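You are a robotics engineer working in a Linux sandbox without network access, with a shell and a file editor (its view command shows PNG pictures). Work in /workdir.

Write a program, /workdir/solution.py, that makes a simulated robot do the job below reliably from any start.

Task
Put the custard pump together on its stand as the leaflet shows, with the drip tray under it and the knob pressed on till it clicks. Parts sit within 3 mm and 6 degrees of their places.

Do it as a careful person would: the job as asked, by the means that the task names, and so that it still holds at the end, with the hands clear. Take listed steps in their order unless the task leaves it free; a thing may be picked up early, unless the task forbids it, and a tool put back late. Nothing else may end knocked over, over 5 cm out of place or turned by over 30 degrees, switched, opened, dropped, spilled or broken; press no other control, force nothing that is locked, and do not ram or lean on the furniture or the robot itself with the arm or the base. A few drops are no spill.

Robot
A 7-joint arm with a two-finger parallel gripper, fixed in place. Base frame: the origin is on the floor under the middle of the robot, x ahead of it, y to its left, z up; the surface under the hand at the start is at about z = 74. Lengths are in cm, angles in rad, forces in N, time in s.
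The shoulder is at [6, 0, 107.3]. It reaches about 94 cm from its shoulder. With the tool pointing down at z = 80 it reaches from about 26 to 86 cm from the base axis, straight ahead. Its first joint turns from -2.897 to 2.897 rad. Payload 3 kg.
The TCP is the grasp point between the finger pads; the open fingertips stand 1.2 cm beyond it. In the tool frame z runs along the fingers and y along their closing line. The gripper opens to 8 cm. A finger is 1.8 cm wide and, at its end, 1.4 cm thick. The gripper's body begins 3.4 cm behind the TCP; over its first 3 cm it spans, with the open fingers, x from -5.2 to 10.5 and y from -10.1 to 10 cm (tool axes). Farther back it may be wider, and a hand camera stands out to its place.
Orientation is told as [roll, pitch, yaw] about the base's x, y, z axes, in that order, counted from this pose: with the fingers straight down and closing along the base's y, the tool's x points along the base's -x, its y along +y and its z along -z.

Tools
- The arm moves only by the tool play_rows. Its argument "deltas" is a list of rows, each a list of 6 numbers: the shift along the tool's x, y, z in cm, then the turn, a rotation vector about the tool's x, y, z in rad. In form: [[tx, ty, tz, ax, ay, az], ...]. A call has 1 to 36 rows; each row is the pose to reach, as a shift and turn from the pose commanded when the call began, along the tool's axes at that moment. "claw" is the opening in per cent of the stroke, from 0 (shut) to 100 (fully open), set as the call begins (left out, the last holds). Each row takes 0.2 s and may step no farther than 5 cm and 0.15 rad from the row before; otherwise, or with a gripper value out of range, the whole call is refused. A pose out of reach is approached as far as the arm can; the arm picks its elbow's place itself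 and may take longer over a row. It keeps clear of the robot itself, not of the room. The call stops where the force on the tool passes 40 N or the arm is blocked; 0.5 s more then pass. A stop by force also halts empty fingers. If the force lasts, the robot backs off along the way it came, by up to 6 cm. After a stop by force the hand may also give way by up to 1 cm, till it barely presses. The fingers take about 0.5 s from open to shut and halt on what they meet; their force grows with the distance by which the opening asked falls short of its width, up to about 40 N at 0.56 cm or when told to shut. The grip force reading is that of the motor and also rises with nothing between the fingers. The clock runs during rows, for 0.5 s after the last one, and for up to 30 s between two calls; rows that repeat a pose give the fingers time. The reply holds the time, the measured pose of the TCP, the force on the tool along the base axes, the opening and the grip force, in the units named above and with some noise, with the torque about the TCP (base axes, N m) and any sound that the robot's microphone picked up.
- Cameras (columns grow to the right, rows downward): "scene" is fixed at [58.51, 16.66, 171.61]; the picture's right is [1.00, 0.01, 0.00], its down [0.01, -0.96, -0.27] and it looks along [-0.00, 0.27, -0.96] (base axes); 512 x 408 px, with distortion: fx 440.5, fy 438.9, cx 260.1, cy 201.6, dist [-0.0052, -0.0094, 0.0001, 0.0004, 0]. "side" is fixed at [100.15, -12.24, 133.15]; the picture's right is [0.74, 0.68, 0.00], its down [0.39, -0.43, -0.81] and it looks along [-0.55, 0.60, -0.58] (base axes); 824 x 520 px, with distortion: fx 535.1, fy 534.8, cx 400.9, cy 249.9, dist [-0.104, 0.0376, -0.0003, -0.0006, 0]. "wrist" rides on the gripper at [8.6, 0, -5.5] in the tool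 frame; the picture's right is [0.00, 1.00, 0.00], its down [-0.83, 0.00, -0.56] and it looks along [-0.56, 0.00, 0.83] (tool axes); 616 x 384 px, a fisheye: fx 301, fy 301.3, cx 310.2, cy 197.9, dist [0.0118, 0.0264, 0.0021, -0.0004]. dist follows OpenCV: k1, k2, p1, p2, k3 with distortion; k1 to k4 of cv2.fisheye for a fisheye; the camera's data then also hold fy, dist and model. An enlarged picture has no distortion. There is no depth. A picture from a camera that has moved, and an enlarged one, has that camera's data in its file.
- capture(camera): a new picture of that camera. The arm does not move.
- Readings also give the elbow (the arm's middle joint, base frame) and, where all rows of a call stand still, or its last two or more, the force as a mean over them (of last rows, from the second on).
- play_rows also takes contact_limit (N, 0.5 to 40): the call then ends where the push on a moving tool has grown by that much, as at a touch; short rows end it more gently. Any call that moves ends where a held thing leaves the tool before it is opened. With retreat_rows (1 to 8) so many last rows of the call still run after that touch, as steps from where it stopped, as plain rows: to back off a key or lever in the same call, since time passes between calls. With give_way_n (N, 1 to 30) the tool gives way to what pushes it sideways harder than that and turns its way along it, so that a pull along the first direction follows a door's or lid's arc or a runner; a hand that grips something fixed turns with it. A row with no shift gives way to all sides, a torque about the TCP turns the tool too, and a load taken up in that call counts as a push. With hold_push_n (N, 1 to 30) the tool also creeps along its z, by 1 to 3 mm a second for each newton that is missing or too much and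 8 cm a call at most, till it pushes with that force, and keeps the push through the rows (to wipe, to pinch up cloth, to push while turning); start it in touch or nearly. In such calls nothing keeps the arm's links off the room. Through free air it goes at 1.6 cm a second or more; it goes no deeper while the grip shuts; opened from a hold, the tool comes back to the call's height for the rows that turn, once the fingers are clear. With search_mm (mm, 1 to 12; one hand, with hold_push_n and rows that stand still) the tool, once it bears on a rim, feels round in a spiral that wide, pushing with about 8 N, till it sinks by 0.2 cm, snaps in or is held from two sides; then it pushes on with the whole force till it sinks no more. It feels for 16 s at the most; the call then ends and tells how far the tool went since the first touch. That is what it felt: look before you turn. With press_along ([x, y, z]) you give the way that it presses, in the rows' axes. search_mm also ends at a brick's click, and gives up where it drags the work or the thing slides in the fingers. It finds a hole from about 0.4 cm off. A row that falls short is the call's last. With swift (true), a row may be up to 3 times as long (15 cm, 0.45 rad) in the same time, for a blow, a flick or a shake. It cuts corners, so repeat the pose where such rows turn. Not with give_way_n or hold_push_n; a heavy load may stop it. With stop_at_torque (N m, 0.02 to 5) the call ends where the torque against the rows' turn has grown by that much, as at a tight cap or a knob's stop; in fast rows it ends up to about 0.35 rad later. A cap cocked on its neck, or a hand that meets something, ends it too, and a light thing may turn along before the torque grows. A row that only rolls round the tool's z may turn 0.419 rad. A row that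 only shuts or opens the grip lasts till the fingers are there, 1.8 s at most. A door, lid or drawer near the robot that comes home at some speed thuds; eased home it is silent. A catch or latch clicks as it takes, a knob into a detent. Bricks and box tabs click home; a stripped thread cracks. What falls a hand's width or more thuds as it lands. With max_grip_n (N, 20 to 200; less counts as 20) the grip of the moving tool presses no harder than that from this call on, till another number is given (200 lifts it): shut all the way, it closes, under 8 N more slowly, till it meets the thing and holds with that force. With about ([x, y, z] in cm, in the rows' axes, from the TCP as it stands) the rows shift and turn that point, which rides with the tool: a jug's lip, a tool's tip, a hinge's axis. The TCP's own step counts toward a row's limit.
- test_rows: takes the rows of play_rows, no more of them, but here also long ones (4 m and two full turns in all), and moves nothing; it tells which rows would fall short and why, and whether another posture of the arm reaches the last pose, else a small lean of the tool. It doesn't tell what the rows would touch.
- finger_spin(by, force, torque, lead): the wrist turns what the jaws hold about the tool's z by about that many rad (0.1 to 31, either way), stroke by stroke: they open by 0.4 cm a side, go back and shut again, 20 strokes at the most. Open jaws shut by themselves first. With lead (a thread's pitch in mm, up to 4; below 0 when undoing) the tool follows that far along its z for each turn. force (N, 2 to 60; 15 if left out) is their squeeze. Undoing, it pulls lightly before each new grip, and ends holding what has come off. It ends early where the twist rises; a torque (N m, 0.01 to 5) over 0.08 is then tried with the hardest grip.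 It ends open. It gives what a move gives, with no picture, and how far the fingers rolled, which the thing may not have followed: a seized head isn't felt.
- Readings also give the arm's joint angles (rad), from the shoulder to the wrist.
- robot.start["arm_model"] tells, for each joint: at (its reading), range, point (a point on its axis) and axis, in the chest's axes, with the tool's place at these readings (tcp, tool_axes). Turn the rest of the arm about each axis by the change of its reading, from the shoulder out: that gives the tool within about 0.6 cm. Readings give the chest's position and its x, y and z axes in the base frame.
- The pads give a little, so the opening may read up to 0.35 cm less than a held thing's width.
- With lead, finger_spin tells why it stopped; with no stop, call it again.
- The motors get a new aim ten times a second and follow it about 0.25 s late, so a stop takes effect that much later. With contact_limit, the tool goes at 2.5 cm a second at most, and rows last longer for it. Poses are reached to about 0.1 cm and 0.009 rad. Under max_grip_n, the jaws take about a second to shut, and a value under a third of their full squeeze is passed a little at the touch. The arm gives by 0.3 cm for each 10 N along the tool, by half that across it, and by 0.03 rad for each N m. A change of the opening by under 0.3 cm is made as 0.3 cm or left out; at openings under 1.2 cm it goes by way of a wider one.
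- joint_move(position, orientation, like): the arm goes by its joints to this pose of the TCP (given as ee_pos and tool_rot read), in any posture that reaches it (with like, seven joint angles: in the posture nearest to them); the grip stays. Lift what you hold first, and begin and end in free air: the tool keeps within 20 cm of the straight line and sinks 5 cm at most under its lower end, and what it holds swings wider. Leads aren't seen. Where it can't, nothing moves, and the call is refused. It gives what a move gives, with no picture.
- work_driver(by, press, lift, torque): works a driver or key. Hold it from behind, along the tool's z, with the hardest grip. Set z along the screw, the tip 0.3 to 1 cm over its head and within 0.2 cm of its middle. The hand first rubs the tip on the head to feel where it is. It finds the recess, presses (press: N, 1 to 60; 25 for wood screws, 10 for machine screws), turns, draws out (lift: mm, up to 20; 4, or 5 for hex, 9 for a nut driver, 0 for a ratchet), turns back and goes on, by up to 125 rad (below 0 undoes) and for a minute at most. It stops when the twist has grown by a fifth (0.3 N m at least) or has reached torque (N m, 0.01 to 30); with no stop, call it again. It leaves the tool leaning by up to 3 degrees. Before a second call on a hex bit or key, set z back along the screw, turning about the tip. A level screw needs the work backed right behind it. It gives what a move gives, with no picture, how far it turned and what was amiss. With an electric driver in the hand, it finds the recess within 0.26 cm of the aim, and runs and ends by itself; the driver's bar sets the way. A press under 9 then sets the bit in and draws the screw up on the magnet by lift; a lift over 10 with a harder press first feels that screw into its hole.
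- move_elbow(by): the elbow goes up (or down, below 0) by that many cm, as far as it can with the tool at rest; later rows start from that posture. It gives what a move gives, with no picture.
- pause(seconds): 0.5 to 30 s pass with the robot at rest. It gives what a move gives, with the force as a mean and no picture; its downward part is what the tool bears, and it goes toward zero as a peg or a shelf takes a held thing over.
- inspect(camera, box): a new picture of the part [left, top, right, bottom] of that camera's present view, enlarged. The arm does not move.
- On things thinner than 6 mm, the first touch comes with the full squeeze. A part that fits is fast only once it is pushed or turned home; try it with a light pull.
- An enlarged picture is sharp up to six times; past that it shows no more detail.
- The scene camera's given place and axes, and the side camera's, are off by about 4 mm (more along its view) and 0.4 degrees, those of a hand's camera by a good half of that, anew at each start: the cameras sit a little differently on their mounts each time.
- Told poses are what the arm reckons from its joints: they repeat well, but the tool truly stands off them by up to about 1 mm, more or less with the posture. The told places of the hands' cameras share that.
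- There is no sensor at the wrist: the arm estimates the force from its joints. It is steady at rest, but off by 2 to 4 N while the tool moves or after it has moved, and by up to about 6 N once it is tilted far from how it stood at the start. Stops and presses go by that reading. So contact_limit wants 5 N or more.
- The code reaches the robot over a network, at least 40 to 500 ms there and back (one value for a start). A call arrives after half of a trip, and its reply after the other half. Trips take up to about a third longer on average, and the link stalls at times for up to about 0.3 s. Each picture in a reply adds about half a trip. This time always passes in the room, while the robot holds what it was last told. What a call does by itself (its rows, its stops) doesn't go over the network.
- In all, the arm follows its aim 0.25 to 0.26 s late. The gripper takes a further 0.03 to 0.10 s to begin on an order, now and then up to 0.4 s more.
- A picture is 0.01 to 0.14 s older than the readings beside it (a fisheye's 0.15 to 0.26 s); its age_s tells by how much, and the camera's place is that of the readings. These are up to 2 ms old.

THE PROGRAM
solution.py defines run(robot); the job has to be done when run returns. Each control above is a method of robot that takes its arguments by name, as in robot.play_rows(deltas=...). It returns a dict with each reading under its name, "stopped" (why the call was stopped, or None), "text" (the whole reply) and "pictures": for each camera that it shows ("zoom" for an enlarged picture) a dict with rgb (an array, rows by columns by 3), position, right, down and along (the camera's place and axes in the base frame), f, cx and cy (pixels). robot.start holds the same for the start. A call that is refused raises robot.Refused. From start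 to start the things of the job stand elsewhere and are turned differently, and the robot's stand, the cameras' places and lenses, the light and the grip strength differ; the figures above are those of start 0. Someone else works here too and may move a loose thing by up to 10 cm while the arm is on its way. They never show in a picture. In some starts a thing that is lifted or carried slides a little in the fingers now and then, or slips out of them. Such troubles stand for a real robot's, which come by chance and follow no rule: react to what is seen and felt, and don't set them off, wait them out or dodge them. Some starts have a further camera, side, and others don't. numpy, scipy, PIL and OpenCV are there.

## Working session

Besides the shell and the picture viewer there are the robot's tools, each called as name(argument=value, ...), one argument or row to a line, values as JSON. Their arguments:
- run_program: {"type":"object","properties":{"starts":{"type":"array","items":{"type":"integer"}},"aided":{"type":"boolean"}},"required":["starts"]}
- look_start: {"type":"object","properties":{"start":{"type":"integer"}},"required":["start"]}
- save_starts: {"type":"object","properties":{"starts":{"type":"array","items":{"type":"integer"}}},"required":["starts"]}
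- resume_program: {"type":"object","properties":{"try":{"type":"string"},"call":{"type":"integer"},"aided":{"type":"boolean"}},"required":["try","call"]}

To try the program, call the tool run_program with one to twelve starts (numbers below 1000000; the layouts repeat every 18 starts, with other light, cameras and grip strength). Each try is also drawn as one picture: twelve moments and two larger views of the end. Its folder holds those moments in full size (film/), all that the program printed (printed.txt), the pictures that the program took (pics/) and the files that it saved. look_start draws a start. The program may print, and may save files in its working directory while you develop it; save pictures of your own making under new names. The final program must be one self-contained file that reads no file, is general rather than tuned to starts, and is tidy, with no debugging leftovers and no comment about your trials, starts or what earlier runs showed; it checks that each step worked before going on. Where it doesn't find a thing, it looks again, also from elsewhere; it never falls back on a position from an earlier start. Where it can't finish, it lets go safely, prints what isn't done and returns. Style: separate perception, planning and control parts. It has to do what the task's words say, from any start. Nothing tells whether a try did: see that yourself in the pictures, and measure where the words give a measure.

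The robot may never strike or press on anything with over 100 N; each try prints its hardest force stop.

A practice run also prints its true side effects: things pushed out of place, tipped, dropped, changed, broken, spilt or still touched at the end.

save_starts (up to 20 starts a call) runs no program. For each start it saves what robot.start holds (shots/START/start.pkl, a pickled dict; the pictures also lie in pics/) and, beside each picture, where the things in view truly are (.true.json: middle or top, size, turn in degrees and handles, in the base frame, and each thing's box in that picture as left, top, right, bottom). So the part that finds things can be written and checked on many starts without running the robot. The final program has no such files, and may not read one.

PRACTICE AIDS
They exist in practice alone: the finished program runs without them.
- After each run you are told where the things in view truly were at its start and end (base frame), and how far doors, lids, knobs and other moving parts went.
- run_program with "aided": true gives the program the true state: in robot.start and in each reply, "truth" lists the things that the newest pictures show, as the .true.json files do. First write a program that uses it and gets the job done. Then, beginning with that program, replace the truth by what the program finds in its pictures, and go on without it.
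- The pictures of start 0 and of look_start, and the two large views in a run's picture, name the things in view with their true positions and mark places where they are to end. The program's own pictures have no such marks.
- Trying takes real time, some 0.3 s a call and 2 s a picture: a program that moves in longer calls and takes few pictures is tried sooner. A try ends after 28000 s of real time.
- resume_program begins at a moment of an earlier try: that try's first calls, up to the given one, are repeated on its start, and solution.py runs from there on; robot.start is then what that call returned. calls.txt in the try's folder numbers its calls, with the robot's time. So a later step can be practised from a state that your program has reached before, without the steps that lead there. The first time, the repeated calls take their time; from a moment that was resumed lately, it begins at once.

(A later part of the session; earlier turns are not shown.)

```bash
cd /workdir && cat src/d_view.py src/e_fit.py src/c_robot.py src/m_arm.py
```

```text
# ======================================================================================
# Perception: pictures and fitting shapes to their edges
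# ======================================================================================

class View:
    """A picture with its camera.

    `mount` corrects the told camera pose, in the camera's axes; `screens` is a shape that hides what is behind it;
    `heed`, if set, tells for each pixel how far edges next to it count.
    """

    def __init__(self, picture, mount=None):
        self.rgb = np.ascontiguousarray(picture["rgb"][..., :3])
        self.size = np.array(self.rgb.shape[1::-1])
        self.gain = float(np.clip(130 / (np.percentile(self.rgb[::8, ::8], 70) + 1), 1, 3))
        axes = np.column_stack([picture[name] for name in ("right", "down", "along")])
        self.told = pose(picture["position"], Rotation.from_matrix(axes).as_matrix())
        self.camera = self.told if mount is None else self.told @ mount
        self.focal = np.array([picture["f"], picture.get("fy", picture["f"])])
        self.middle = np.array([picture["cx"], picture["cy"]])
        self.lens = picture.get("model")
        self.dist = picture.get("dist")
        self.screens = self.heed = None
        self._slopes = {}

    @property
    def eye(self):
        return self.camera[:3, 3]

    def pixels(self, local):
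        """Pixels of points given in the camera's axes."""
        flat = local[..., :2] / np.maximum(local[..., 2:], 1e-3)
        squared = np.sum(flat ** 2, axis=-1, keepdims=True)
        if self.lens == "fisheye":
            angle = np.arctan(np.sqrt(squared))
            bent = angle * (1 + sum(k * angle ** (2 * n + 2) for n, k in enumerate(self.dist)))
            flat = flat * bent / np.maximum(np.sqrt(squared), 1e-9)
        elif self.lens:
            k1, k2, p1, p2, k3 = self.dist
            squared = np.minimum(squared, 1.5)
            skew = np.array([p2, p1])
            flat = (flat * (1 + squared * (k1 + squared * (k2 + squared * k3)) + 2 * (flat @ skew)[..., None])
                    + skew * squared)
        return flat * self.focal + self.middle

    def project(self, points):
        return self.pixels(carry(inverse(self.camera), points))

    def shows(self, pixels, margin=2):
        return np.all((pixels >= margin) & (pixels <= self.size - 1 - margin), axis=-1)

    def scale(self, point):
        """Pixels per cm at a point."""
        return self.focal[0] / max(carry(inverse(self.camera), point)[2], 1.0)

    def softened(self, blur):
        """The picture blurred and, where it is dim, brightened."""
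        return cv2.GaussianBlur(np.float32(self.rgb) * self.gain, (0, 0), blur)

    def slopes(self, blur):
        """The colour gradient's second moments (xx, xy, yy) at each pixel."""
        blur = max(0.8, round(blur * 2) / 2)
        if blur not in self._slopes:
            soft = self.softened(blur)
            across = cv2.Sobel(soft, -1, 1, 0, scale=blur * 2.5 / 8)
            down = cv2.Sobel(soft, -1, 0, 1, scale=blur * 2.5 / 8)
            self._slopes[blur] = np.dstack([(across * across).mean(axis=2), (across * down).mean(axis=2),
                                            (down * down).mean(axis=2)])
            if self.heed is not None:
                self._slopes[blur] *= np.minimum(4 * cv2.GaussianBlur(self.heed, (0, 0), blur + 2), 1)[..., None] ** 2
        return self._slopes[blur]


def sample(image, pixels):
    """Image values at fractional pixels, given as a 2-D array of pairs."""
    pixels = np.float32(pixels)
    return cv2.remap(image, pixels[..., 0], pixels[..., 1], cv2.INTER_LINEAR, borderMode=cv2.BORDER_REPLICATE)


def hidden(points, eye, shape, depth=14.0):
    """Which points the shape hides from the eye."""
    steps = np.concatenate([np.arange(0.06, 1.0, 0.05), np.arange(1.0, depth, 0.12)])
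    return shape.contains(points[:, None] + unit(eye - points)[:, None] * steps[:, None]).any(axis=1)


class Tracing:
    """The edges of a shape that one view shows, at a supposed pose; `share` is their part of those that face it."""

    def __init__(self, view, shape, place, count=260):
        self.view = view
        eye = carry(inverse(place), view.eye)
        finest = 2.0 / view.scale(place[:3, 3])
        spacing = max(len(skeleton(shape)) * 0.35 / count, finest)
        for _ in range(2):
            points, directions = shape.edges(eye, spacing)
            facing = ~hidden(points, eye, shape)
            shown = facing & view.shows(view.project(carry(place, points)), 4)
            if view.screens is not None and shown.any():
                shown[shown] = ~hidden(carry(place, points[shown]), view.eye, view.screens, 25.0)
            self.points, self.directions, self.share = points[shown], directions[shown], shown.sum() / max(facing.sum(), 1)
            if len(self.points) > 0.6 * count or spacing < 1.3 * finest:
                break
            spacing = max(spacing * max(len(self.points) / count, 0.15), finest)

    def pixels(self, place):
        return self.view.project(carry(place, self.points))

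    def normals(self, place):
        along = unit(self.view.project(carry(place, self.points + 0.01 * self.directions)) - self.pixels(place))
        return along[:, ::-1] * [1, -1]

    def agreement(self, place, others, blur):
        """For each of the other poses, the mean sign of a matching edge under the traced points."""
        if not len(self.points):
            return np.zeros(len(others))
        across, down = np.float32(self.normals(place)).T
        to_camera = inverse(self.view.camera) @ others
        local = self.points @ to_camera[:, :3, :3].transpose(0, 2, 1) + to_camera[:, None, :3, 3]
        xx, xy, yy = np.moveaxis(sample(self.view.slopes(blur), self.view.pixels(local)), -1, 0)
        strength = np.sqrt(xx + yy + 1e-6)
        aligned = (xx * across ** 2 + 2 * xy * across * down + yy * down ** 2) / strength ** 2
        return np.mean((aligned ** 4 - 0.27) * strength / (strength + 12), axis=1)

    def nearest_edges(self, place, reach):
        """Pixels, normals and weights of the best edge within reach of each traced point."""
        pixels, normals = self.pixels(place), self.normals(place)
        steps = np.arange(-np.ceil(reach) - 2, np.ceil(reach) + 2.1, 0.5)
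        lines = pixels[:, None] + steps[:, None] * normals[:, None]
        soft = self.view.softened(0.7)
        beside = normals[:, None, ::-1] * [1, -1]
        colours = np.mean([sample(soft, lines + side * beside) for side in (-2, -1, 0, 1, 2)], axis=0)
        slope = np.sqrt(np.mean((colours[:, 4:] - colours[:, :-4]) ** 2, axis=2))
        before, here, after = slope[:, :-2], slope[:, 1:-1], slope[:, 2:]
        steps = steps[3:-3]
        merit = np.where((here >= before) & (here > after), np.sqrt(here), 0) * np.exp(-(steps / reach) ** 2)
        best = (np.arange(len(pixels)), merit.argmax(axis=1))
        curve = np.minimum(before[best] - 2 * here[best] + after[best], -1e-6)
        offset = steps[best[1]] + np.clip(0.25 * (before[best] - after[best]) / curve, -0.5, 0.5)
        strength = np.where(merit[best] > 0, np.maximum(here[best] - 1.5, 0), 0)
        return pixels + offset[:, None] * normals, normals, strength / (strength + 6)


@dataclass
class Match:
    place: np.ndarray
    score: float


def nudged(place, frame, motion):
    """The pose after a small shift and turn (six numbers) in the axes of `frame`."""
    return frame @ pose(motion[:3], turn(motion[3:])) @ inverse(frame) @ place


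def edge_pull(tracing, edges, place, frame, reach):
    """The normal equations of the small motion that brings traced points onto the edges found for them."""
    found, normals, weights = edges
    pixels = tracing.pixels(place)
    errors = np.sum((pixels - found) * normals, axis=1)
    slopes = np.array([np.sum((tracing.pixels(nudged(place, frame, 1e-4 * motion)) - pixels) * normals, axis=1) / 1e-4
                       for motion in np.eye(6)])
    weighted = slopes * weights * 25 / len(pixels) / ((0.4 * reach) ** 2 + errors ** 2)
    return weighted @ slopes.T, -weighted @ errors


def polish(views, shape, start, slack, frame, reach=6.0):
    """Slides a shape onto the pictures' edges. `slack` is the spread allowed to each of its six motions."""
    slack, place, tracings = np.maximum(slack, 1e-6), start, []
    for stage, span in enumerate(np.maximum(reach * 0.62 ** np.arange(6), 2.0)):
        if stage % 2 == 0:
            tracings = [tracing for view in views if len((tracing := Tracing(view, shape, place)).points) >= 12]
        if not tracings:
            return Match(place, 0.0)
        edges = [tracing.nearest_edges(place, span) for tracing in tracings]
        for _ in range(3):
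            stiffness, pull = map(sum, zip(*(edge_pull(*pair, place, frame, span) for pair in zip(tracings, edges))))
            moved = inverse(frame) @ place @ inverse(start) @ frame
            strain = np.clip(np.r_[moved[:3, 3], turn_vector(moved)] / slack, -30, 30)
            step = np.linalg.solve(stiffness * np.outer(slack, slack) + np.eye(6), pull * slack - strain)
            place = nudged(place, frame, step * slack)
    scores = [tracing.agreement(place, place[None], np.clip(tracing.view.scale(place[:3, 3]) / 40, 1.0, 2.0))[0]
              for tracing in tracings]
    return Match(place, float(sum(scores) / len(views)))


def best_of(matches):
    return max(matches, key=lambda match: match.score)


def scan(views, shape, guesses, directions, span, keep=3, lifts=(0,), pitch=None):
    """Tries each guess on a grid of shifts along two directions, at each of the lifts.

    Gives the best poses and the grid's step in pixels.
    """
    scale = views[0].scale(guesses[0][:3, 3])
    count = int(span / pitch + 0.5 if pitch else np.clip(span * scale / 1.5, 2, 18 if len(guesses) < 4 else 9))
    steps = np.linspace(-span, span, 2 * count + 1)
    shifts = np.array(list(itertools.product(steps, steps, lifts))) @ np.vstack([directions, UP])
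    step = span / count * scale
    found = []
    for guess in guesses:
        others = np.repeat(guess[None], len(shifts), axis=0)
        others[:, :3, 3] += shifts
        scores = sum(Tracing(view, shape, guess, 140 // len(views)).agreement(guess, others, max(0.6 * step, 1.0))
                     for view in views)
        for _ in range(2):
            best = scores.argmax()
            found.append(Match(others[best].copy(), float(scores[best])))
            scores[np.linalg.norm(shifts - shifts[best], axis=1) < 2.5 * span / count] = -1
    return sorted(found, key=lambda match: -match.score)[:keep], step


def locate(view, shape, guesses, span, slack):
    """The best pose of a shape near the guesses, which may be off by `span` along the table."""
    found, step = scan([view], shape, guesses, np.eye(3)[:2], span)
    return best_of(polish([view], shape, match.place, slack, pose(middle_of(shape, match.place)), 2 + 1.5 * step)
                   for match in found)


def spun(place, turns):
    return [place @ upright(0, 0, 0, 2 * np.pi * index / turns) for index in range(turns)]


def calibrate(views, shape, places, level):
    """The hand camera's mount and the true pose of a round thing, from its views from several sides.

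    The last number tells by how much the views still disagree.
    """
    start = pose([*np.median([place[:2, 3] for place in places], axis=0), level], places[0][:3, :3])
    spread = np.r_[np.full(3, 0.25), np.full(3, 0.004), 2.0, 2.0, 0.08, 0.004, np.full(3 * len(views), 0.035)]

    def unpack(values):
        return (pose(values[:3], turn(values[3:6])),
                [shifted(start, values[6:9] + wobble) for wobble in values[10:].reshape(-1, 3)])

    values = np.zeros(len(spread))
    for reach in (5.0, 3.0, 2.0, 2.0):
        tracings = [Tracing(view, shape, place) for view, place in zip(views, places)]
        edges = [tracing.nearest_edges(place, reach) for tracing, place in zip(tracings, places)]

        def residuals(scaled):
            trial, spots = unpack(scaled * spread)
            errors = [scaled]
            for tracing, (found, normals, weights), spot in zip(tracings, edges, spots):
                local = carry(inverse(tracing.view.told @ trial) @ spot, tracing.points * (1 + scaled[9] * spread[9]))
                error = np.sum((tracing.view.pixels(local) - found) * normals, axis=1)
                errors.append(0.3 * weights * np.arcsinh(error / 0.7))
            return np.concatenate(errors)

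        values = least_squares(residuals, values, max_nfev=30).x
        mount, places = unpack(values * spread)
        for view in views:
            view.camera = view.told @ mount
    return mount, shifted(start, (values * spread)[6:9]), np.abs((values * spread)[10:]).max()


# ======================================================================================
# The robot's body
# ======================================================================================

SHOULDER = np.array([6.0, 0.0, 107.3])
UPPER_ARM, FOREARM, WRIST_OFFSET, TOOL_LENGTH = 32.66, 39.28, 8.8, 20.7
UPPER_KINK, FORE_KINK = 0.255, 0.212
TWIST_MIDDLE, TWIST_SPAN = -0.785, 2.78
FINGERTIP, PAD_PIVOT, FINGER_HALF_WIDTH, STROKE = 1.2, 0.7, 0.9, 8.0


def twist_within_range(angle):
    return wrap(angle - TWIST_MIDDLE) + TWIST_MIDDLE


class Posture:
    """Where the arm's joints are, with the elbow up, for an array of tool poses."""

    def __init__(self, tools):
        self.axis = tools[:, :3, 2]
        self.neck = tools[:, :3, 3] - TOOL_LENGTH * self.axis
        self.forearm = outward = unit((self.neck - SHOULDER) * [1, 1, 0])
        for _ in range(8):
            square = np.cross(UP, outward)
            hinge = np.cross(self.axis, self.forearm)
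            hinge = hinge * np.sign(dot(hinge, -square)) - 0.03 * square
            self.hinge = unit(hinge - dot(hinge, self.axis) * self.axis)
            ahead = np.cross(self.hinge, self.axis)
            self.wrist = self.neck - WRIST_OFFSET * ahead
            outward = unit((self.wrist - SHOULDER) * [1, 1, 0])
            span = np.linalg.norm(self.wrist - SHOULDER, axis=1, keepdims=True)
            pitch = np.arcsin((self.wrist - SHOULDER)[:, 2:] / span)
            rise, dip = (np.arccos(np.clip((near ** 2 + span ** 2 - far ** 2) / (2 * near * span), -1, 1))
                         for near, far in ((UPPER_ARM, FOREARM), (FOREARM, UPPER_ARM)))
            self.elbow = SHOULDER + UPPER_ARM * (np.cos(pitch + rise) * outward + np.sin(pitch + rise) * UP)
            self.forearm = np.cos(pitch - dip - FORE_KINK) * outward + np.sin(pitch - dip - FORE_KINK) * UP
        self.spare = UPPER_ARM + FOREARM - span[:, 0]
        self.joints = np.hstack([
            np.arctan2(outward[:, 1:2], outward[:, :1]), np.pi / 2 - pitch - rise - UPPER_KINK, 0 * span,
            rise + dip + UPPER_KINK + FORE_KINK,
            np.arctan2(dot(np.cross(-square, self.hinge), self.forearm), dot(-square, self.hinge)),
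            np.arctan2(dot(self.forearm, ahead), dot(self.forearm, self.axis)),
            twist_within_range(np.arctan2(dot(np.cross(-ahead, tools[:, :3, 0]), self.axis),
                                          dot(-ahead, tools[:, :3, 0])))])

    def balls(self):
        """Centres and radii of balls that cover the arm from the shoulder to the hand."""
        left, back, square = -self.hinge, -self.forearm, unit(np.cross(UP, self.wrist - SHOULDER))
        spots = [(self.wrist + aside * left, 5.3) for aside in (-3.3, 0, 4, 7.8)]
        spots += [(self.neck + along * self.axis, 5.0) for along in (-3.4, 0, 3, 6)]
        spots += [((self.neck + self.wrist) / 2, 5.3)]
        spots += [(self.wrist + along * back + aside * left, radius) for along, aside, radius in
                  ((4, 8.5, 4.5), (8, 8, 4.5), (12, 7, 4.5), (16, 5, 5), (20, 2, 6), (24, 0, 6.2), (29, 0, 6.5), (34, 0, 7))]
        spots += [(self.elbow + aside * square, 6.0) for aside in (-5.5, 0, 5.5)]
        spots += [(SHOULDER + share * (self.elbow - SHOULDER), 8.5) for share in np.linspace(0, 0.8, 5)]
        return np.stack([np.c_[centres, np.full(len(centres), radius)] for centres, radius in spots], axis=1)


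def packed(x, y, z, radius, spacing):
    """Balls of one radius that fill a box, as rows of centre and radius."""
    axes = [np.linspace(low + radius, high - radius, int(np.ceil((high - low - 2 * radius) / spacing)) + 1)
            for low, high in (x, y, z)]
    return np.array([(*centre, radius) for centre in itertools.product(*axes)])


def finger_boxes(opening):
    boxes = (((-0.9, 0.9), (0.0, 1.4), (-0.8, 1.2)),
             ((-1.05, 1.05), (0.8, 2.2), (-2.0, -0.8)),
             ((-1.05, 1.05), (1.6, 2.8), (-3.4, -2.0)))
    return [(x, sorted(side * (opening / 2 + beyond) for beyond in y), z) for x, y, z in boxes for side in (-1, 1)]


def finger_screens(opening, tool):
    """The fingers as things that hide what is behind them, a little enlarged."""
    return [(Slab(*((low - 0.1, high + 0.1) for low, high in box)), tool) for box in finger_boxes(opening)]


@cache
def hand_balls(opening):
    """Balls that cover the hand, in the tool's axes, grown by the gap that each must keep."""
    fingers = np.vstack([packed(*box, 0.1, 0.75) for box in finger_boxes(opening)])
    body = np.vstack([packed((-2.1, 2.1), (-10.3, 10.3), (-5.4, -3.4), 1.0, 1.2),
                      packed((-3.2, 3.2), (-10.3, 10.3), (-10.5, -4.8), 1.6, 1.7),
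                      packed((-5.2, -2.5), (-1.7, 1.7), (-8.5, -4.5), 0.7, 1.2),
                      packed((7.4, 10.9), (-1.5, 1.5), (-8.0, -4.3), 0.9, 1.2),
                      packed((3.0, 9.0), (-1.2, 1.2), (-11.0, -6.5), 1.2, 1.5)])
    return np.vstack([fingers + [0, 0, 0, 0.1], body + [0, 0, 0, 0.5]])


def placed(balls, tools):
    """Balls that ride with the tool, for each of the tool poses."""
    centres = balls[:, :3] @ tools[:, :3, :3].transpose(0, 2, 1) + tools[:, None, :3, 3]
    return np.concatenate([centres, np.broadcast_to(balls[:, 3:], centres.shape[:2] + (1,))], axis=2)


def tool_rotation(yaw, tilt=0.0):
    """The tool pointing down, turned by yaw; a positive tilt lowers the side that bears the camera."""
    return turn(UP * yaw) @ turn([0, -tilt, 0]) @ DOWNWARD


# ======================================================================================
# Control: the arm and its gripper
# ======================================================================================

class Arm:
    """Moves the tool through poses given in the base frame."""

    ROW_TURN = 0.1
    ROWS = 28

    def __init__(self, robot):
        self.robot, self.opening, self.load, self.clicked = robot, STROKE, None, False
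        self._note(robot.start)
        self.aim = self.tool

    def _note(self, reply):
        self.reply, self.width = reply, reply["gripper_width"]
        self.tool = pose(reply["ee_pos"], Rotation.from_euler("xyz", reply["tool_rot"]).as_matrix() @ DOWNWARD)
        self.clicked |= any(line.startswith("heard") and ("snap" in line or "click" in line)
                            for line in reply["text"].splitlines())

    def _halt(self):
        reason = self.reply["stopped"] or "out of reach"
        return Trouble(f"the arm stopped on its way ({reason})", weight=6 if "force" in reason else 2)

    def holding(self):
        load = self.load
        return load is not None and not load.lost and self.width > max(0.5 * load.hold.width, 0.12) - 0.05

    def play(self, tools, **options):
        """Plays one row for each pose; tells whether the last was reached without a stop."""
        rows = [np.r_[step[:3, 3], turn_vector(step)].tolist() for step in inverse(self.aim) @ np.array(tools)]
        self._note(self.robot.play_rows(deltas=rows, **options))
        distance, angle = gap(tools[-1], self.tool)
        ended = self.reply["stopped"] or "out of reach" in self.reply["text"]
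        self.aim = self.tool if ended else tools[-1]
        if self.load is not None and "left the tool" in (self.reply["stopped"] or ""):
            self.load.lost = True
            raise Trouble(f"the {self.load.kind.name} has slipped out of the fingers")
        return not ended and distance < 1.0 and angle < 0.06

    def follow(self, tools, stride=3.5, **options):
        """Goes through the poses at `stride` a row, easing in and out; False if something stopped it."""
        tools = [self.aim, *tools]
        sizes = [max(distance / stride, angle / self.ROW_TURN, 1e-6) for distance, angle in map(gap, tools, tools[1:])]
        marks = np.r_[0, np.cumsum(sizes)]
        ends = np.linspace(0, marks[-1], int(marks[-1] / self.ROWS) + 2)
        for begin, end in zip(ends, ends[1:]):
            count = int(end - begin) + (3 if stride > 1 else 1)
            speeds = np.minimum(np.minimum(np.arange(1, count + 1), np.arange(count, 0, -1)), 3 if stride > 1 else 1)
            spots = np.interp(begin + (end - begin) * np.cumsum(speeds) / speeds.sum(), marks, np.arange(len(marks)))
            indices = np.minimum(np.int32(spots), len(tools) - 2)
            rows = [blend(tools[index], tools[index + 1], spot - index) for index, spot in zip(indices, spots)]
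            if not self.play(rows + rows[-1:], **options):
                return False
        return True

    def move(self, tools, stride=3.5):
        if not self.follow(tools, stride):
            raise self._halt()

    def feel(self, goal, stride=0.45, limit=7):
        """Moves slowly toward a pose until it is there or held up; tells by how much it fell short."""
        way, short = unit((goal - self.aim)[:3, 3]), np.inf
        while True:
            unstopped = self.follow([goal], stride, contact_limit=limit)
            before, short = short, (goal - self.tool)[:3, 3] @ way
            if unstopped or short < 0.12 or before - short < 0.12:
                return short

    def press_until_click(self):
        """Presses down, harder each time, until a click has been heard."""
        for force in (20, 30, 36):
            if not self.clicked:
                self.follow([shifted(self.aim, -2.4 * UP)], 0.15, contact_limit=force)

    def rise(self, height, stride=1.5):
        self.move(within_reach([shifted(self.aim, height * UP)], min(0.8, Posture(self.aim[None]).spare[0])), stride)

    def set_opening(self, opening):
        self.opening = min(opening, STROKE)
        self.play([self.aim], claw=100 * self.opening / STROKE)

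    def grip(self, opening):
        """Shuts the fingers; a soft part, which is not squeezed fully, gets time to spring back."""
        self.play([self.aim] * (6 if opening else 1), claw=100 * opening / STROKE)
        self.opening = self.width

    def swing(self, tools):
        """Goes along the poses by the joints, in short moves that each end with the elbow on top."""
        joints = Posture(np.array([self.aim, *tools])).joints
        bent = np.r_[0, np.cumsum(np.abs(np.diff(joints[:, 1:6], axis=0)).max(axis=1))]
        stops = np.searchsorted(bent, np.linspace(0, bent[-1], int(bent[-1] / 0.45) + 2)[1:-1])
        drifted = [0] if abs(self.reply["joint angles"][2]) > 0.45 else []
        done = 0
        for index in [*drifted, *stops, len(tools)]:
            goal = tools[index - 1] if index else self.aim
            try:
                self._note(self.robot.joint_move(
                    position=goal[:3, 3].tolist(), like=joints[index].tolist(),
                    orientation=Rotation.from_matrix(goal[:3, :3] @ DOWNWARD).as_euler("xyz").tolist()))
                self.aim = self.tool
            except self.robot.Refused:
                self.move([*tools[done:index], goal])
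            if self.reply["stopped"]:
                raise self._halt()
            done = index

    def travel(self, table, goal):
        """Goes to a pose by a clear route; with a load, smoothly all the way."""
        up, across, down = route(table, self.aim, goal, self.opening, self.load)
        if self.load is not None or len(across) < 5:
            self.move([*up, *across, *down])
            return
        if len(up) > 1:
            self.move(up)
        self.swing(across)
        if len(down) > 1:
            self.move(down)
```

```bash
cd /workdir && cat src/c_parts.py; sed -n 1,45p src/a_head.py
```

```text
# ======================================================================================
# The pump's parts and the other things on the table
# ======================================================================================

@dataclass(frozen=True)
class Look:
    """How a thing shows from above: a band of one colour at one height. `least` is the score that tells it."""

    least: float
    colour: str
    height: float
    inner: float
    outer: float
    rim: float = 0.0
    turns: int = 1


@dataclass(frozen=True)
class Hold:
    """Where the fingers take a part (in its own axes), how wide it is there and their opening.

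    A soft part is squeezed only so far. The fingers close along the part's y, unless the hold is `crosswise`.
    In a `snug` hold one finger fills the part's hole: the tool cannot be tilted, and the part cannot slide sideways.
    """

    point: tuple
    width: float
    opening: float
    squeeze_to: float = 0.0
    crosswise: bool = False
    snug: bool = False

    def tight(self):
        """The same hold with the fingers opened no more than they must."""
        return replace(self, opening=self.opening - (0.3 if self.squeeze_to else 0.55) * (self.opening - self.width))


@dataclass(frozen=True)
class Rest:
    """How a part may lie after a fall, and how the pads can take it then.

    `leans` are those of its axis, and let go at a lean of `rights` it stands up by itself (in degrees).
    `colour` shows most at `anchor`, a height on that axis.
    """

    leans: tuple
    rights: float
    colour: str
    anchor: float
    holds: tuple = ()
    reversible: bool = False


@dataclass(frozen=True)
class Seat:
    """Where a part's foot sits over the stand's foot, what it slides on, and for how far.

    A part is let go `drop` above its seat where the hand cannot follow it all the way.
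    """

    height: float
    onto: str
    travel: float
    drop: float = 0.0


@dataclass(frozen=True, eq=False)
class Kind:
    name: str
    shape: object
    look: Look
    hold: Hold = None
    seat: Seat = None
    rest: Rest = None
    other_holds: tuple = ()


TABLE_LEVEL = 74.0
HOLE = np.array([0.0, -2.0, 7.6])
BORE = Turned([(0.85, 0), (1.3, 0), (1.3, 1.2), (0.95, 1.2), (0.85, 1.1)], smooth=(1, 2))
STAND = Kind(
    "stand",
    Built(Slab((-6.5, 6.5), (-8, 8), (0.3, 1.41), 0.15),
          Slab((4.2, 4.9), (-5.0, 2.7), (1.4, 2.02)), Slab((-4.9, -4.2), (-5.0, 2.7), (1.4, 2.02)),
          Slab((-4.2, 4.2), (2.15, 2.7), (1.4, 2.02)),
          Pierced(Slab((-2.1, 2.1), (-4.2, 7.4), (6.4, 7.6), 1.1), HOLE[:2], 1.1),
          (BORE, pose(HOLE - 1.2 * UP)),
          (Turned([(0, 0), (1.2, 0), (1.2, 5), (0, 5)], smooth=(1, 2)), pose((0, 5.4, 1.4)))),
    Look(0.5, "blue", 2.0, 0.0, 6.5, turns=36))

TRAY = Kind(
    "drip tray",
    Built(Slab((-4, 4), (-4, 4), (0.27, 1.38), 0.72, wall=0.27), Floor((-3.9, 3.9), (-3.9, 3.9), (0.05, 0.35), 0.72),
          Slab((-0.68, 0.68), (-7.2, -3.9), (0.18, 1.8), 0.15)),
    Look(0.75, "white", 1.0, 0.0, 4.0, turns=36),
    Hold((0, -5.9, 1.55), 1.35, 3.2, crosswise=True), Seat(1.4, "stand", 6.8), Rest((0,), 0, "white", 0.7),
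    (Hold((0, 3.87, 1.7), 0.25, 2.0), *(Hold((side, 0, 1.7), 0.25, 2.0, crosswise=True) for side in (-3.87, 3.87))))
NOZZLE = Kind(
    "nozzle",
    Turned([(0, 0), (0.48, 0), (0.8, 0.9), (0.8, 2.6), (1.2, 2.6), (1.2, 4.65), (1.05, 4.8), (0.5, 4.8),
            (0.5, 4.0), (0, 4.0)], smooth=(8,)),
    Look(0.7, "yellow", 4.6, 0.0, 1.2, 1.2),
    Hold((0, 0, 4.3), 2.35, 3.8), Seat(5.0, "stand", 2.6),
    Rest((0, 90, 180), 0, "yellow", 2.8,
         (Hold((0, 0, 3.9), 2.35, 3.8), Hold((0, 0, 1.2), 1.55, 3.2), Hold((0, 0, 2.4), 4.75, 6.0, crosswise=True))))
RING = Kind(
    "seal ring",
    Turned([(1.35, 0), (1.85, 0), (1.9, 0.05), (1.9, 0.75), (1.85, 0.8), (1.35, 0.8), (1.25, 0.7), (1.25, 0.1)],
           smooth=(0, 1, 4)),
    Look(0.6, "red", 0.7, 1.25, 1.9, 1.9),
    Hold((0, 1.4, 1.6), 0.85, 1.45, snug=True), Seat(7.6, "nozzle", 2.2, drop=2.2),
    Rest((0, 90), 45, "red", 0.4, (Hold((0, 0, 0.6), 2.75, 5.2, squeeze_to=2.75),), reversible=True),
    (Hold((0, 0, 1.33), 2.75, 5.2, squeeze_to=2.75),))
BARREL = Kind(
    "barrel",
    Turned([(1.4, 0), (1.7, 0), (1.7, 5.15), (1.66, 5.2), (1.4, 5.2), (1.27, 5.06), (1.27, 0.14)],
           smooth=(0, 3, 6)),
    Look(0.75, "dark", 5.1, 0.0, 1.25, 1.6),
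    Hold((0, 0, 4.4), 3.35, 4.8), Seat(8.4, "nozzle", 1.4),
    Rest((0, 90), 20, "steel", 2.6, (Hold((0, 0, 3.8), 3.35, 4.8), Hold((0, 0, 2.6), 5.15, 6.4, crosswise=True)),
         reversible=True))
SPRING = Kind(
    "spring", Coil(0.985, 0.16, 2.64, 5),
    Look(0.4, "green", 2.0, 0.5, 1.15, turns=8),
    Hold((0, 0, 2.7), 2.2, 3.7), Seat(9.8, "barrel", 3.8, drop=2.7),
    Rest((0, 90), 24, "green", 1.3, (Hold((0, 0, 2.35), 2.2, 3.7), Hold((0, 0, 1.3), 2.6, 4.0, crosswise=True)),
         reversible=True))
HOPPER = Kind(
    "hopper",
    Turned([(1.9, 0), (2.2, 0), (2.2, 2.0), (5.3, 4.6), (5.3, 7.2), (5.12, 7.2), (5.05, 7.13), (5.05, 4.85),
            (1.3, 1.8), (1.3, 1.4), (1.76, 1.4), (1.76, 0.14)], smooth=(0, 5, 9, 10, 11)),
    Look(0.6, "", 7.2, 0.0, 5.3, 5.2),
    Hold((0, 5.15, 6.6), 0.35, 2.4), Seat(12.2, "barrel", 1.4),
    Rest((0, 56, 90, 180), 14, "steel", 4.3, tuple(Hold((0, side, 6.3), 0.35, 2.4) for side in (-5.15, 5.15))))
PLUNGER = Kind(
    "plunger",
    Turned([(0, 0), (1.05, 0), (1.2, 0.15), (1.2, 2.0), (0.5, 2.15), (0.5, 11.05), (0.35, 11.2), (0, 11.2)],
           smooth=(1, 4)),
    Look(0.75, "white", 2.5, 0.5, 1.2, 1.25),
    Hold((0, 0, 10.3), 0.95, 2.6), Seat(12.4, "hopper", 1.6),
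    Rest((0, 94), 0, "white", 1.5,
         (*(Hold((0, 0, height), 0.95, 2.6) for height in (10.3, 8.0, 5.5, 3.6)), Hold((0, 0, 1.1), 2.35, 3.8))))
SIEVE = Kind(
    "sieve",
    Turned([(0.68, 0), (4.86, 0), (4.86, 0.95), (4.52, 0.95), (4.52, 0.3), (0.9, 0.3), (0.9, 2.08), (0.68, 2.1),
            (0.55, 1.95), (0.55, 0.13)], smooth=(0, 5, 9)),
    Look(0.7, "yellow", 0.9, 0.0, 4.85, 4.85),
    Hold((0, 0, 2.45), 1.7, 3.2), Seat(16.8, "plunger", 6.8, drop=1.7), Rest((0, 164), 40, "yellow", 0.5))
LID = Kind(
    "lid",
    Turned([(0.7, 0.6), (4.5, 0.6), (4.5, 0), (4.8, 0), (4.95, 0.15), (4.95, 0.6), (5.41, 0.6), (5.41, 0.89),
            (5.32, 1.01), (1.1, 1.0), (1.1, 2.55), (1.05, 2.6), (0.76, 2.6), (0.55, 2.4), (0.55, 0.75)],
           smooth=(0, 1, 2, 3, 5, 9, 11, 14)),
    Look(0.9, "white", 1.0, 1.2, 5.4, 5.4),
    Hold((0, 0, 2.55), 2.1, 3.6), Seat(18.8, "plunger", 4.2), Rest((0, 159), 40, "white", 0.8))
KNOB = Kind(
    "knob",
    Turned([(0.66, 0), (1.2, 0), (1.2, 1.0), (1.65, 1.0), (1.9, 1.25), (1.9, 2.19), (1.4, 2.7), (0, 2.7),
            (0, 1.05), (0.52, 1.05), (0.52, 0.14)], smooth=(0, 2, 6, 9, 10)),
    Look(0.8, "dark", 2.2, 0.0, 1.9, 1.9),
    Hold((0, 0, 2.1), 3.65, 5.2), Seat(22.55, "plunger", 1.05),
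    Rest((0, 58, 90, 180), 20, "dark", 1.5,
         (Hold((0, 0, 1.7), 3.65, 5.2), Hold((0, 0, -0.2), 2.35, 3.9), Hold((0, 0, 1.35), 2.65, 4.4, crosswise=True))))

STEPS = (TRAY, NOZZLE, RING, BARREL, SPRING, HOPPER, PLUNGER, SIEVE, LID, KNOB)

HOLDER = Kind(
    "parts holder",
    Built(Pierced(Slab((-5.5, 5.5), (-2.25, 2.25), (0, 2.3), 0.6), (2.75, 0), 1.4)),
    Look(0.65, "brown", 2.0, 0.0, 2.6, turns=36))
FINDING_ORDER = (SIEVE, LID, HOLDER, PLUNGER, HOPPER, TRAY, RING, SPRING, KNOB, NOZZLE, BARREL)
POCKET = np.array([2.75, 0.0, 0.5])
TARTLET = Kind(
    "tartlet", Turned([(0, 0.4), (1.8, 0.4), (2.55, 2.5), (1.9, 2.7), (0, 2.7)], smooth=(1,)),
    Look(1.0, "yellow", 2.5, 0.0, 1.8, 1.9))
UNDER_TARTLET = Turned([(0, 0), (6, 0), (6, 0.8), (0, 0.8)])
LEAFLET_SIZE = np.array([42.0, 30.3])
LEAFLET_SLOPE = np.radians(62)
LEAFLET = Built((Slab((-21, 21), (0, LEAFLET_SIZE[1]), (-0.2, 0)), pose((0, 0, 0.15), turn([LEAFLET_SLOPE, 0, 0]))))


def is_upright(place):
    return lean(place) < 0.35


def resting(kind, point, angle, yaw):
    """The place of a part that rests at a point, anchor over it, with its axis leaning by an angle toward yaw."""
    place = pose(rotation=turn(yaw * UP) @ turn([0, angle, 0])) @ pose(-kind.rest.anchor * UP)
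    return shifted(place, point - (lowest(kind.shape, place) if angle else place[2, 3]) * UP)


def ends(kind, place):
    """A part's place, and the same room filled the other way up if both its ends are alike."""
    return [place, place @ pose(kind.shape.height * UP, turn([np.pi, 0, 0]))] if kind.rest.reversible else [place]


def squared(place, direction):
    """A round part's place, spun about its axis so that its y comes nearest to a direction."""
    return place @ upright(0, 0, 0, heading(direction @ place[:3, :3]) - np.pi / 2)
"""Assembles the custard pump on its stand. Lengths are in cm, angles in rad, forces in N."""

import itertools
from collections import Counter
from dataclasses import dataclass, replace
from functools import cache

import cv2
import numpy as np
from scipy.optimize import least_squares
from scipy.spatial.transform import Rotation

UP = np.array([0.0, 0.0, 1.0])
DOWNWARD = np.diag([-1.0, 1.0, -1.0])


class Trouble(Exception):
    """A step did not work out; the message says what was seen or felt, the weight how much patience it uses up."""

    def __init__(self, message, weight=1):
        super().__init__(message)
        self.weight = weight


class Impasse(Exception):
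    """The job cannot be finished."""


# ======================================================================================
# Poses (4 x 4 matrices)
# ======================================================================================

def pose(position=(0, 0, 0), rotation=None):
    matrix = np.eye(4)
    matrix[:3, 3] = position
    if rotation is not None:
        matrix[:3, :3] = rotation
    return matrix


def turn(rotation_vector):
    return cv2.Rodrigues(np.array(rotation_vector, float))[0]


def turn_vector(rotation):
```

```bash
cd /workdir && for d in runs/0*_start*; do n=$(grep -a -B3 "is not as it was\|is not where it was" $d/log.txt | grep -a "resting" | awk '{print}' | sed 's/moved \[[^]]*\]//; s/   resting //' | head -3 | tr '\n' ';' | cut -c1-200); [ -n "$n" ] && echo "$(basename $d): $n"; done | tail -42; cat debug_tail.py | head -150
```

```text
022_start16: plunger 0.02  err [-27.86   0.69  -0.49] tilt 0.0/0;
022_start8: knob 0.00  err [-47.69 147.23  73.48] tilt 38.1/90;
023_start16: hopper 0.00  err [-4.17 -6.78  0.01] tilt 0.0/0;
026_start18: barrel 0.02  err [-12.31 -18.7    9.27] tilt 0.0/90;barrel -0.00  err [-11.88 -18.5    9.27] tilt 0.0/90;nozzle 0.00  err [10.06  4.03  0.03] tilt 0.0/0;
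026_start19: seal ring 0.12  err [ 6.44 -6.13  7.54] tilt 58.2/78;
026_start20: plunger 0.18  err [-0.11  0.22 -0.13] tilt 0.0/4;
026_start22: seal ring 0.08  err [-4.12  0.46  6.74] tilt 54.6/29;
026_start24: barrel 0.12  err [-0.94 -0.86 -5.64] tilt 75.5/0;barrel 0.10  err [-2.78 -0.41 -5.76] tilt 88.3/0;barrel 0.01  err [3.98 3.78 0.61] tilt 0.0/0;
026_start27: seal ring 0.10  err [0.04 3.22 6.44] tilt 49.8/158;
026_start28: seal ring 0.15  err [111.55 156.32  81.64] tilt 52.7/90;
032_start25: knob 0.05  err [8.38 6.75 0.02] tilt 0.0/180;stand 0.02  err [ 4.86  2.63 -0.03] tilt 0.0/0 yaw 0.5;stand 0.03  err [ 4.84  4.58 -0.03] tilt 0.0/0 yaw 2.0;
032_start27: plunger 0.29  err [ 0.03 -0.12  0.09] tilt 0.0/0;hopper 0.29  err [0.22 0.01 0.1 ] tilt 0.0/0;


# ---------------- development only ----------------
import pickle, time, traceback, sys, os
np.set_printoptions(precision=2, suppress=True, linewidth=200)
_LOG = open('log.txt', 'w'); _print = print
def print(*a, **k):
    _print(*a, file=_LOG, flush=True)
    if a and isinstance(a[0], str) and a[0].startswith(('Stopping', 'Not done', 'The pump')): _print(*a)
TRUTH = {}
DATA = []
class Spy:
    def __init__(self, robot):
        self._r = robot; self.start = robot.start; self.Refused = robot.Refused; self.n = 0; self._t(robot.start)
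    def _t(self, reply):
        for t in reply.get('truth') or []: TRUTH[t['name']] = t
    def __getattr__(self, name):
        def call(**kw):
            try: reply = getattr(self._r, name)(**kw)
            except self.Refused as e:
                print('  REFUSED', name, str(e)[:200]); raise
            self.n += 1; self._t(reply)
            if name in ('capture', 'inspect'):
                print('  #%d %s %s' % (self.n, name, kw['camera']))
            else:
                k = {a: (np.round(b, 2).tolist()) for a, b in kw.items() if a not in ('deltas', 'like', 'orientation', 'position')}
                extra = [l for l in reply['text'].split('\n') if l.split(':')[0] not in ('clock','ee_pos','tool_rot','wrist_force','wrist_torque','gripper_width','grasp_force','joint angles','elbow','chest position','chest axes','mean force','stops so far',"joints allow a turn about the tool's z of")]
                print('  #%d %s[%d] %s t%.0f %s F%s w%.2f/%.0f q3=%.2f %s' % (self.n, name[:5], len(kw.get('deltas', [])), k or '', reply['clock'], reply['ee_pos'], reply['wrist_force'], reply['gripper_width'], reply['grasp_force'], reply['joint angles'][2], ' | '.join(extra).replace("the force on the tool changed by as much as was asked; the commanded pose now lies on the row's line, as far along as the tool got", 'CONTACT')))
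            return reply
        return call
def off(kind, place):
    t = TRUTH.get(NAME.get(kind.name))
    if t is None or place is None: return '' if place is None else 'at %s tilt %.1f' % (place[:3, 3], np.degrees(lean(place)))
    c = carry(place, [0, -1.6 * (kind is TRAY), {TRAY: 0.9, STAND: 3.8, HOLDER: 1.15}.get(kind) or kind.shape.height / 2])
    return 'err %s tilt %.1f/%s' % (c - t['centre'], np.degrees(lean(place)), t['tilt']) + (' yaw %.1f' % np.degrees(wrap(heading(place[:, 0]) - np.radians(t['yaw']))) if kind.look.turns > 8 else '')
def overlay(tag, view, shape, place):
    im = view.rgb[:, :, ::-1].copy()
    for u in Tracing(view, shape, place).pixels(place)[::2]:
        cv2.circle(im, tuple(np.int32(np.round(u * 16))), 14, (255, 0, 255), -1, cv2.LINE_AA, 4)
    cv2.putText(im, tag, (5, 22), 0, .7, (0, 255, 0), 2); return im
def shot(tag, view, shape, place):
    cv2.imwrite('fit_%s.jpg' % tag.split(' ')[0], overlay(tag, view, shape, place))
def vrec(view):
    names = {x.shape: x.name for x in (STAND, HOLDER, TARTLET) + STEPS}; names[LEAFLET] = 'leaflet'; names[UNDER_TARTLET] = 'under'
    scr = [(names.get(s) or (s.x, s.y, s.z), p) for s, p in view.screens.members] if view.screens else None
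    return dict(n=view.n, mount=inverse(view.told) @ view.camera, screens=scr)
def rec(fn, views, kind, **k):
    DATA.append(dict(fn=fn, views=[vrec(v) for v in views], kind=kind.name, truth=TRUTH.get(NAME.get(kind.name)), **k))
    pickle.dump(DATA, open('fits.pkl', 'wb'))
_vinit = View.__init__
def _vinit2(self, *a, **k):
    _vinit(self, *a, **k); self.n = SPY.n
View.__init__ = _vinit2
def wrap_fn(name, after):
    f = globals()[name]
    def g(*a, **k):
        global T0
        T0 = time.process_time(); r = f(*a, **k); after(r, *a, **k); return r
    globals()[name] = g
def wrap_m(cls, name):
    f = getattr(cls, name)
    def g(self, *a, **k):
        print('%s %s' % (name.upper(), ' '.join(x.name for x in a if isinstance(x, Kind))), '(after #%d)' % SPY.n)
        return f(self, *a, **k)
    setattr(cls, name, g)
def _ms(m, view, kind, place, span):
    rec('resting', [view], kind, place=place, span=span, out=m.place, score=m.score)
    print('   resting %s %.2f moved %s %s' % (kind.name, m.score, (m.place - place)[:3, 3], off(kind, m.place)))
    shot('%03d_%s %.2f' % (SPY.n, kind.name.split()[-1], m.score), view, kind.shape, m.place)
def _mf(m, views, kind, point, level):
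    dt = time.process_time() - T0
    rec('fallen', views, kind, point=point, level=level, out=m.place, score=m.score)
    print('   fallen %s %.2f lead %s %s cpu %.0f' % (kind.name, m.score, point.round(1), off(kind, m.place), dt))
    for v in views: shot('%03d_fallen_%s %.2f' % (v.n, kind.name.split()[-1], m.score), v, kind.shape, m.place)
def _mh(m, view, load, tool):
    e = load.seen.score if load.seen else 0; ref = load.seen.place if load.seen else load.place
    rec('held', [view], load.kind, place=load.place, ref=ref, e=e, tool=tool, out=m.place, score=m.score)
    d = inverse(tool) @ m.place
    print('   held %s %.2f/%.2f slid %s turn %s %s' % (load.kind.name, m.score, e, (d - ref)[:3, 3], np.degrees(turn_vector(d @ inverse(ref))), off(load.kind, m.place)), 'nom', off(load.kind, tool @ load.place).split('tilt')[0])
    shot('%03d_held_%s %.2f' % (SPY.n, load.kind.name.split()[-1], m.score), view, load.shape(), m.place)
def _mse(m, view, kind, seat):
    rec('seated', [view], kind, place=seat, out=m.place, score=m.score)
    print('   seated %s %.2f off seat %s %s' % (kind.name, m.score, (inverse(seat) @ m.place)[:3, 3], off(kind, m.place)))
    shot('%03d_seat_%s %.2f' % (SPY.n, kind.name.split()[-1], m.score), view, kind.shape, m.place)
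def _mr(m, view, place):
    rec('rod', [view], PLUNGER, place=place, out=m.place, score=m.score)
    print('   rod %.2f %s' % (m.score, off(PLUNGER, m.place)))
    shot('%03d_rod %.2f' % (SPY.n, m.score), view, PLUNGER.shape, m.place)
wrap_fn('measure_seated', _mse); wrap_fn('measure_resting', _ms); wrap_fn('measure_held', _mh); wrap_fn('measure_fallen', _mf); wrap_fn('measure_rod', _mr)
wrap_fn('colour_shares', lambda r, v, c, *a: print('   shares', c, r))
wrap_fn('calibrate', lambda r, *a: print('   mount', r[0][:3, 3], np.degrees(turn_vector(r[0])), 'place', r[1][:3, 3], 'wobble %.3f' % r[2]))
wrap_fn('preparation', lambda r, *a: print('   preparation', r and (r[0].name, r[1][:3, 3].round(1), round(np.degrees(lean(r[1])))), 'cpu %.1f' % (time.process_time() - T0)))
for _n in ('pick', 'put_aside', 'fit', 'free_hand', 'tamp', 'withdraw'): wrap_m(Job, _n)
wrap_m(Scout, 'calibrate'); wrap_m(Scout, 'examine')
_settle = Job.settle
def _settle2(self, kind):
    r = _settle(self, kind); t = TRUTH.get(NAME[kind.name])
    print('   HOME', r, kind.name, *((t['centre'], t['foot_top_z'], t['tilt']) if t else ()))
    return r
Job.settle = _settle2
_ofind = Overview.find
def _ofind2(self, kind, *a, **k):
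    r = _ofind(self, kind, *a, **k)
    t = TRUTH.get(NAME.get(kind.name))
    print('   find', 'zoom' if self.view.lens is None else 'wide', kind.name, ' '.join('%.2f%s' % (m.score, ('@%.1f' % np.linalg.norm(carry(m.place, [0, -1.6 * (kind is TRAY), 0])[:2] - t['centre'][:2]) if t else '@%s' % m.place[:2, 3].round())) for m in r))
    return r
Overview.find = _ofind2
_strays = Overview.strays
def _strays2(self, kind, *a):
    r = _strays(self, kind, *a); t = TRUTH.get(NAME.get(kind.name))
    print('   strays', kind.name, ' '.join('%.2f@%s' % (l, p[:2].round()) for l, p in r[:3]), 'true', t and (t['centre'], t['tilt']))
    return r
Overview.strays = _strays2
_sv = Scout.survey
def _sv2(self, doubtful=None):
    print('SURVEY %s (after #%d)' % (doubtful and doubtful.name, SPY.n)); _sv(self, doubtful)
    for k in (STAND,) + FINDING_ORDER:
        if k not in self.table.fitted: print('   placed', k.name, (self.table.places[k][:3, 3].round(1), off(k, self.table.places[k])) if k in self.table.places else 'MISSING')
Scout.survey = _sv2
_run = run
def run(robot):
    global SPY
    SPY = Spy(robot); t0 = time.time()
    try: _run(SPY)
    except Exception: print(traceback.format_exc()); _print(traceback.format_exc().strip().split('\n')[-1])
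    print('real time %.0f cpu %.0f' % (time.time() - t0, time.process_time()))grep: runs/002_start0/log.txt: No such file or directory
grep: runs/003_start0/log.txt: No such file or directory
grep: runs/004_start0/log.txt: No such file or directory
grep: runs/005_start0/log.txt: No such file or directory
grep: runs/006_start0/log.txt: No such file or directory
grep: runs/007_start1/log.txt: No such file or directory
grep: runs/008_start1/log.txt: No such file or directory
grep: runs/015_start0/log.txt: No such file or directory
grep: runs/016_start0/log.txt: No such file or directory
grep: runs/017_start6/log.txt: No such file or directory
grep: runs/018_start6/log.txt: No such file or directory
grep: runs/019_start0/log.txt: No such file or directory
grep: runs/027_start19/log.txt: No such file or directory
grep: runs/028_start19/log.txt: No such file or directory
grep: runs/029_start19/log.txt: No such file or directory
```

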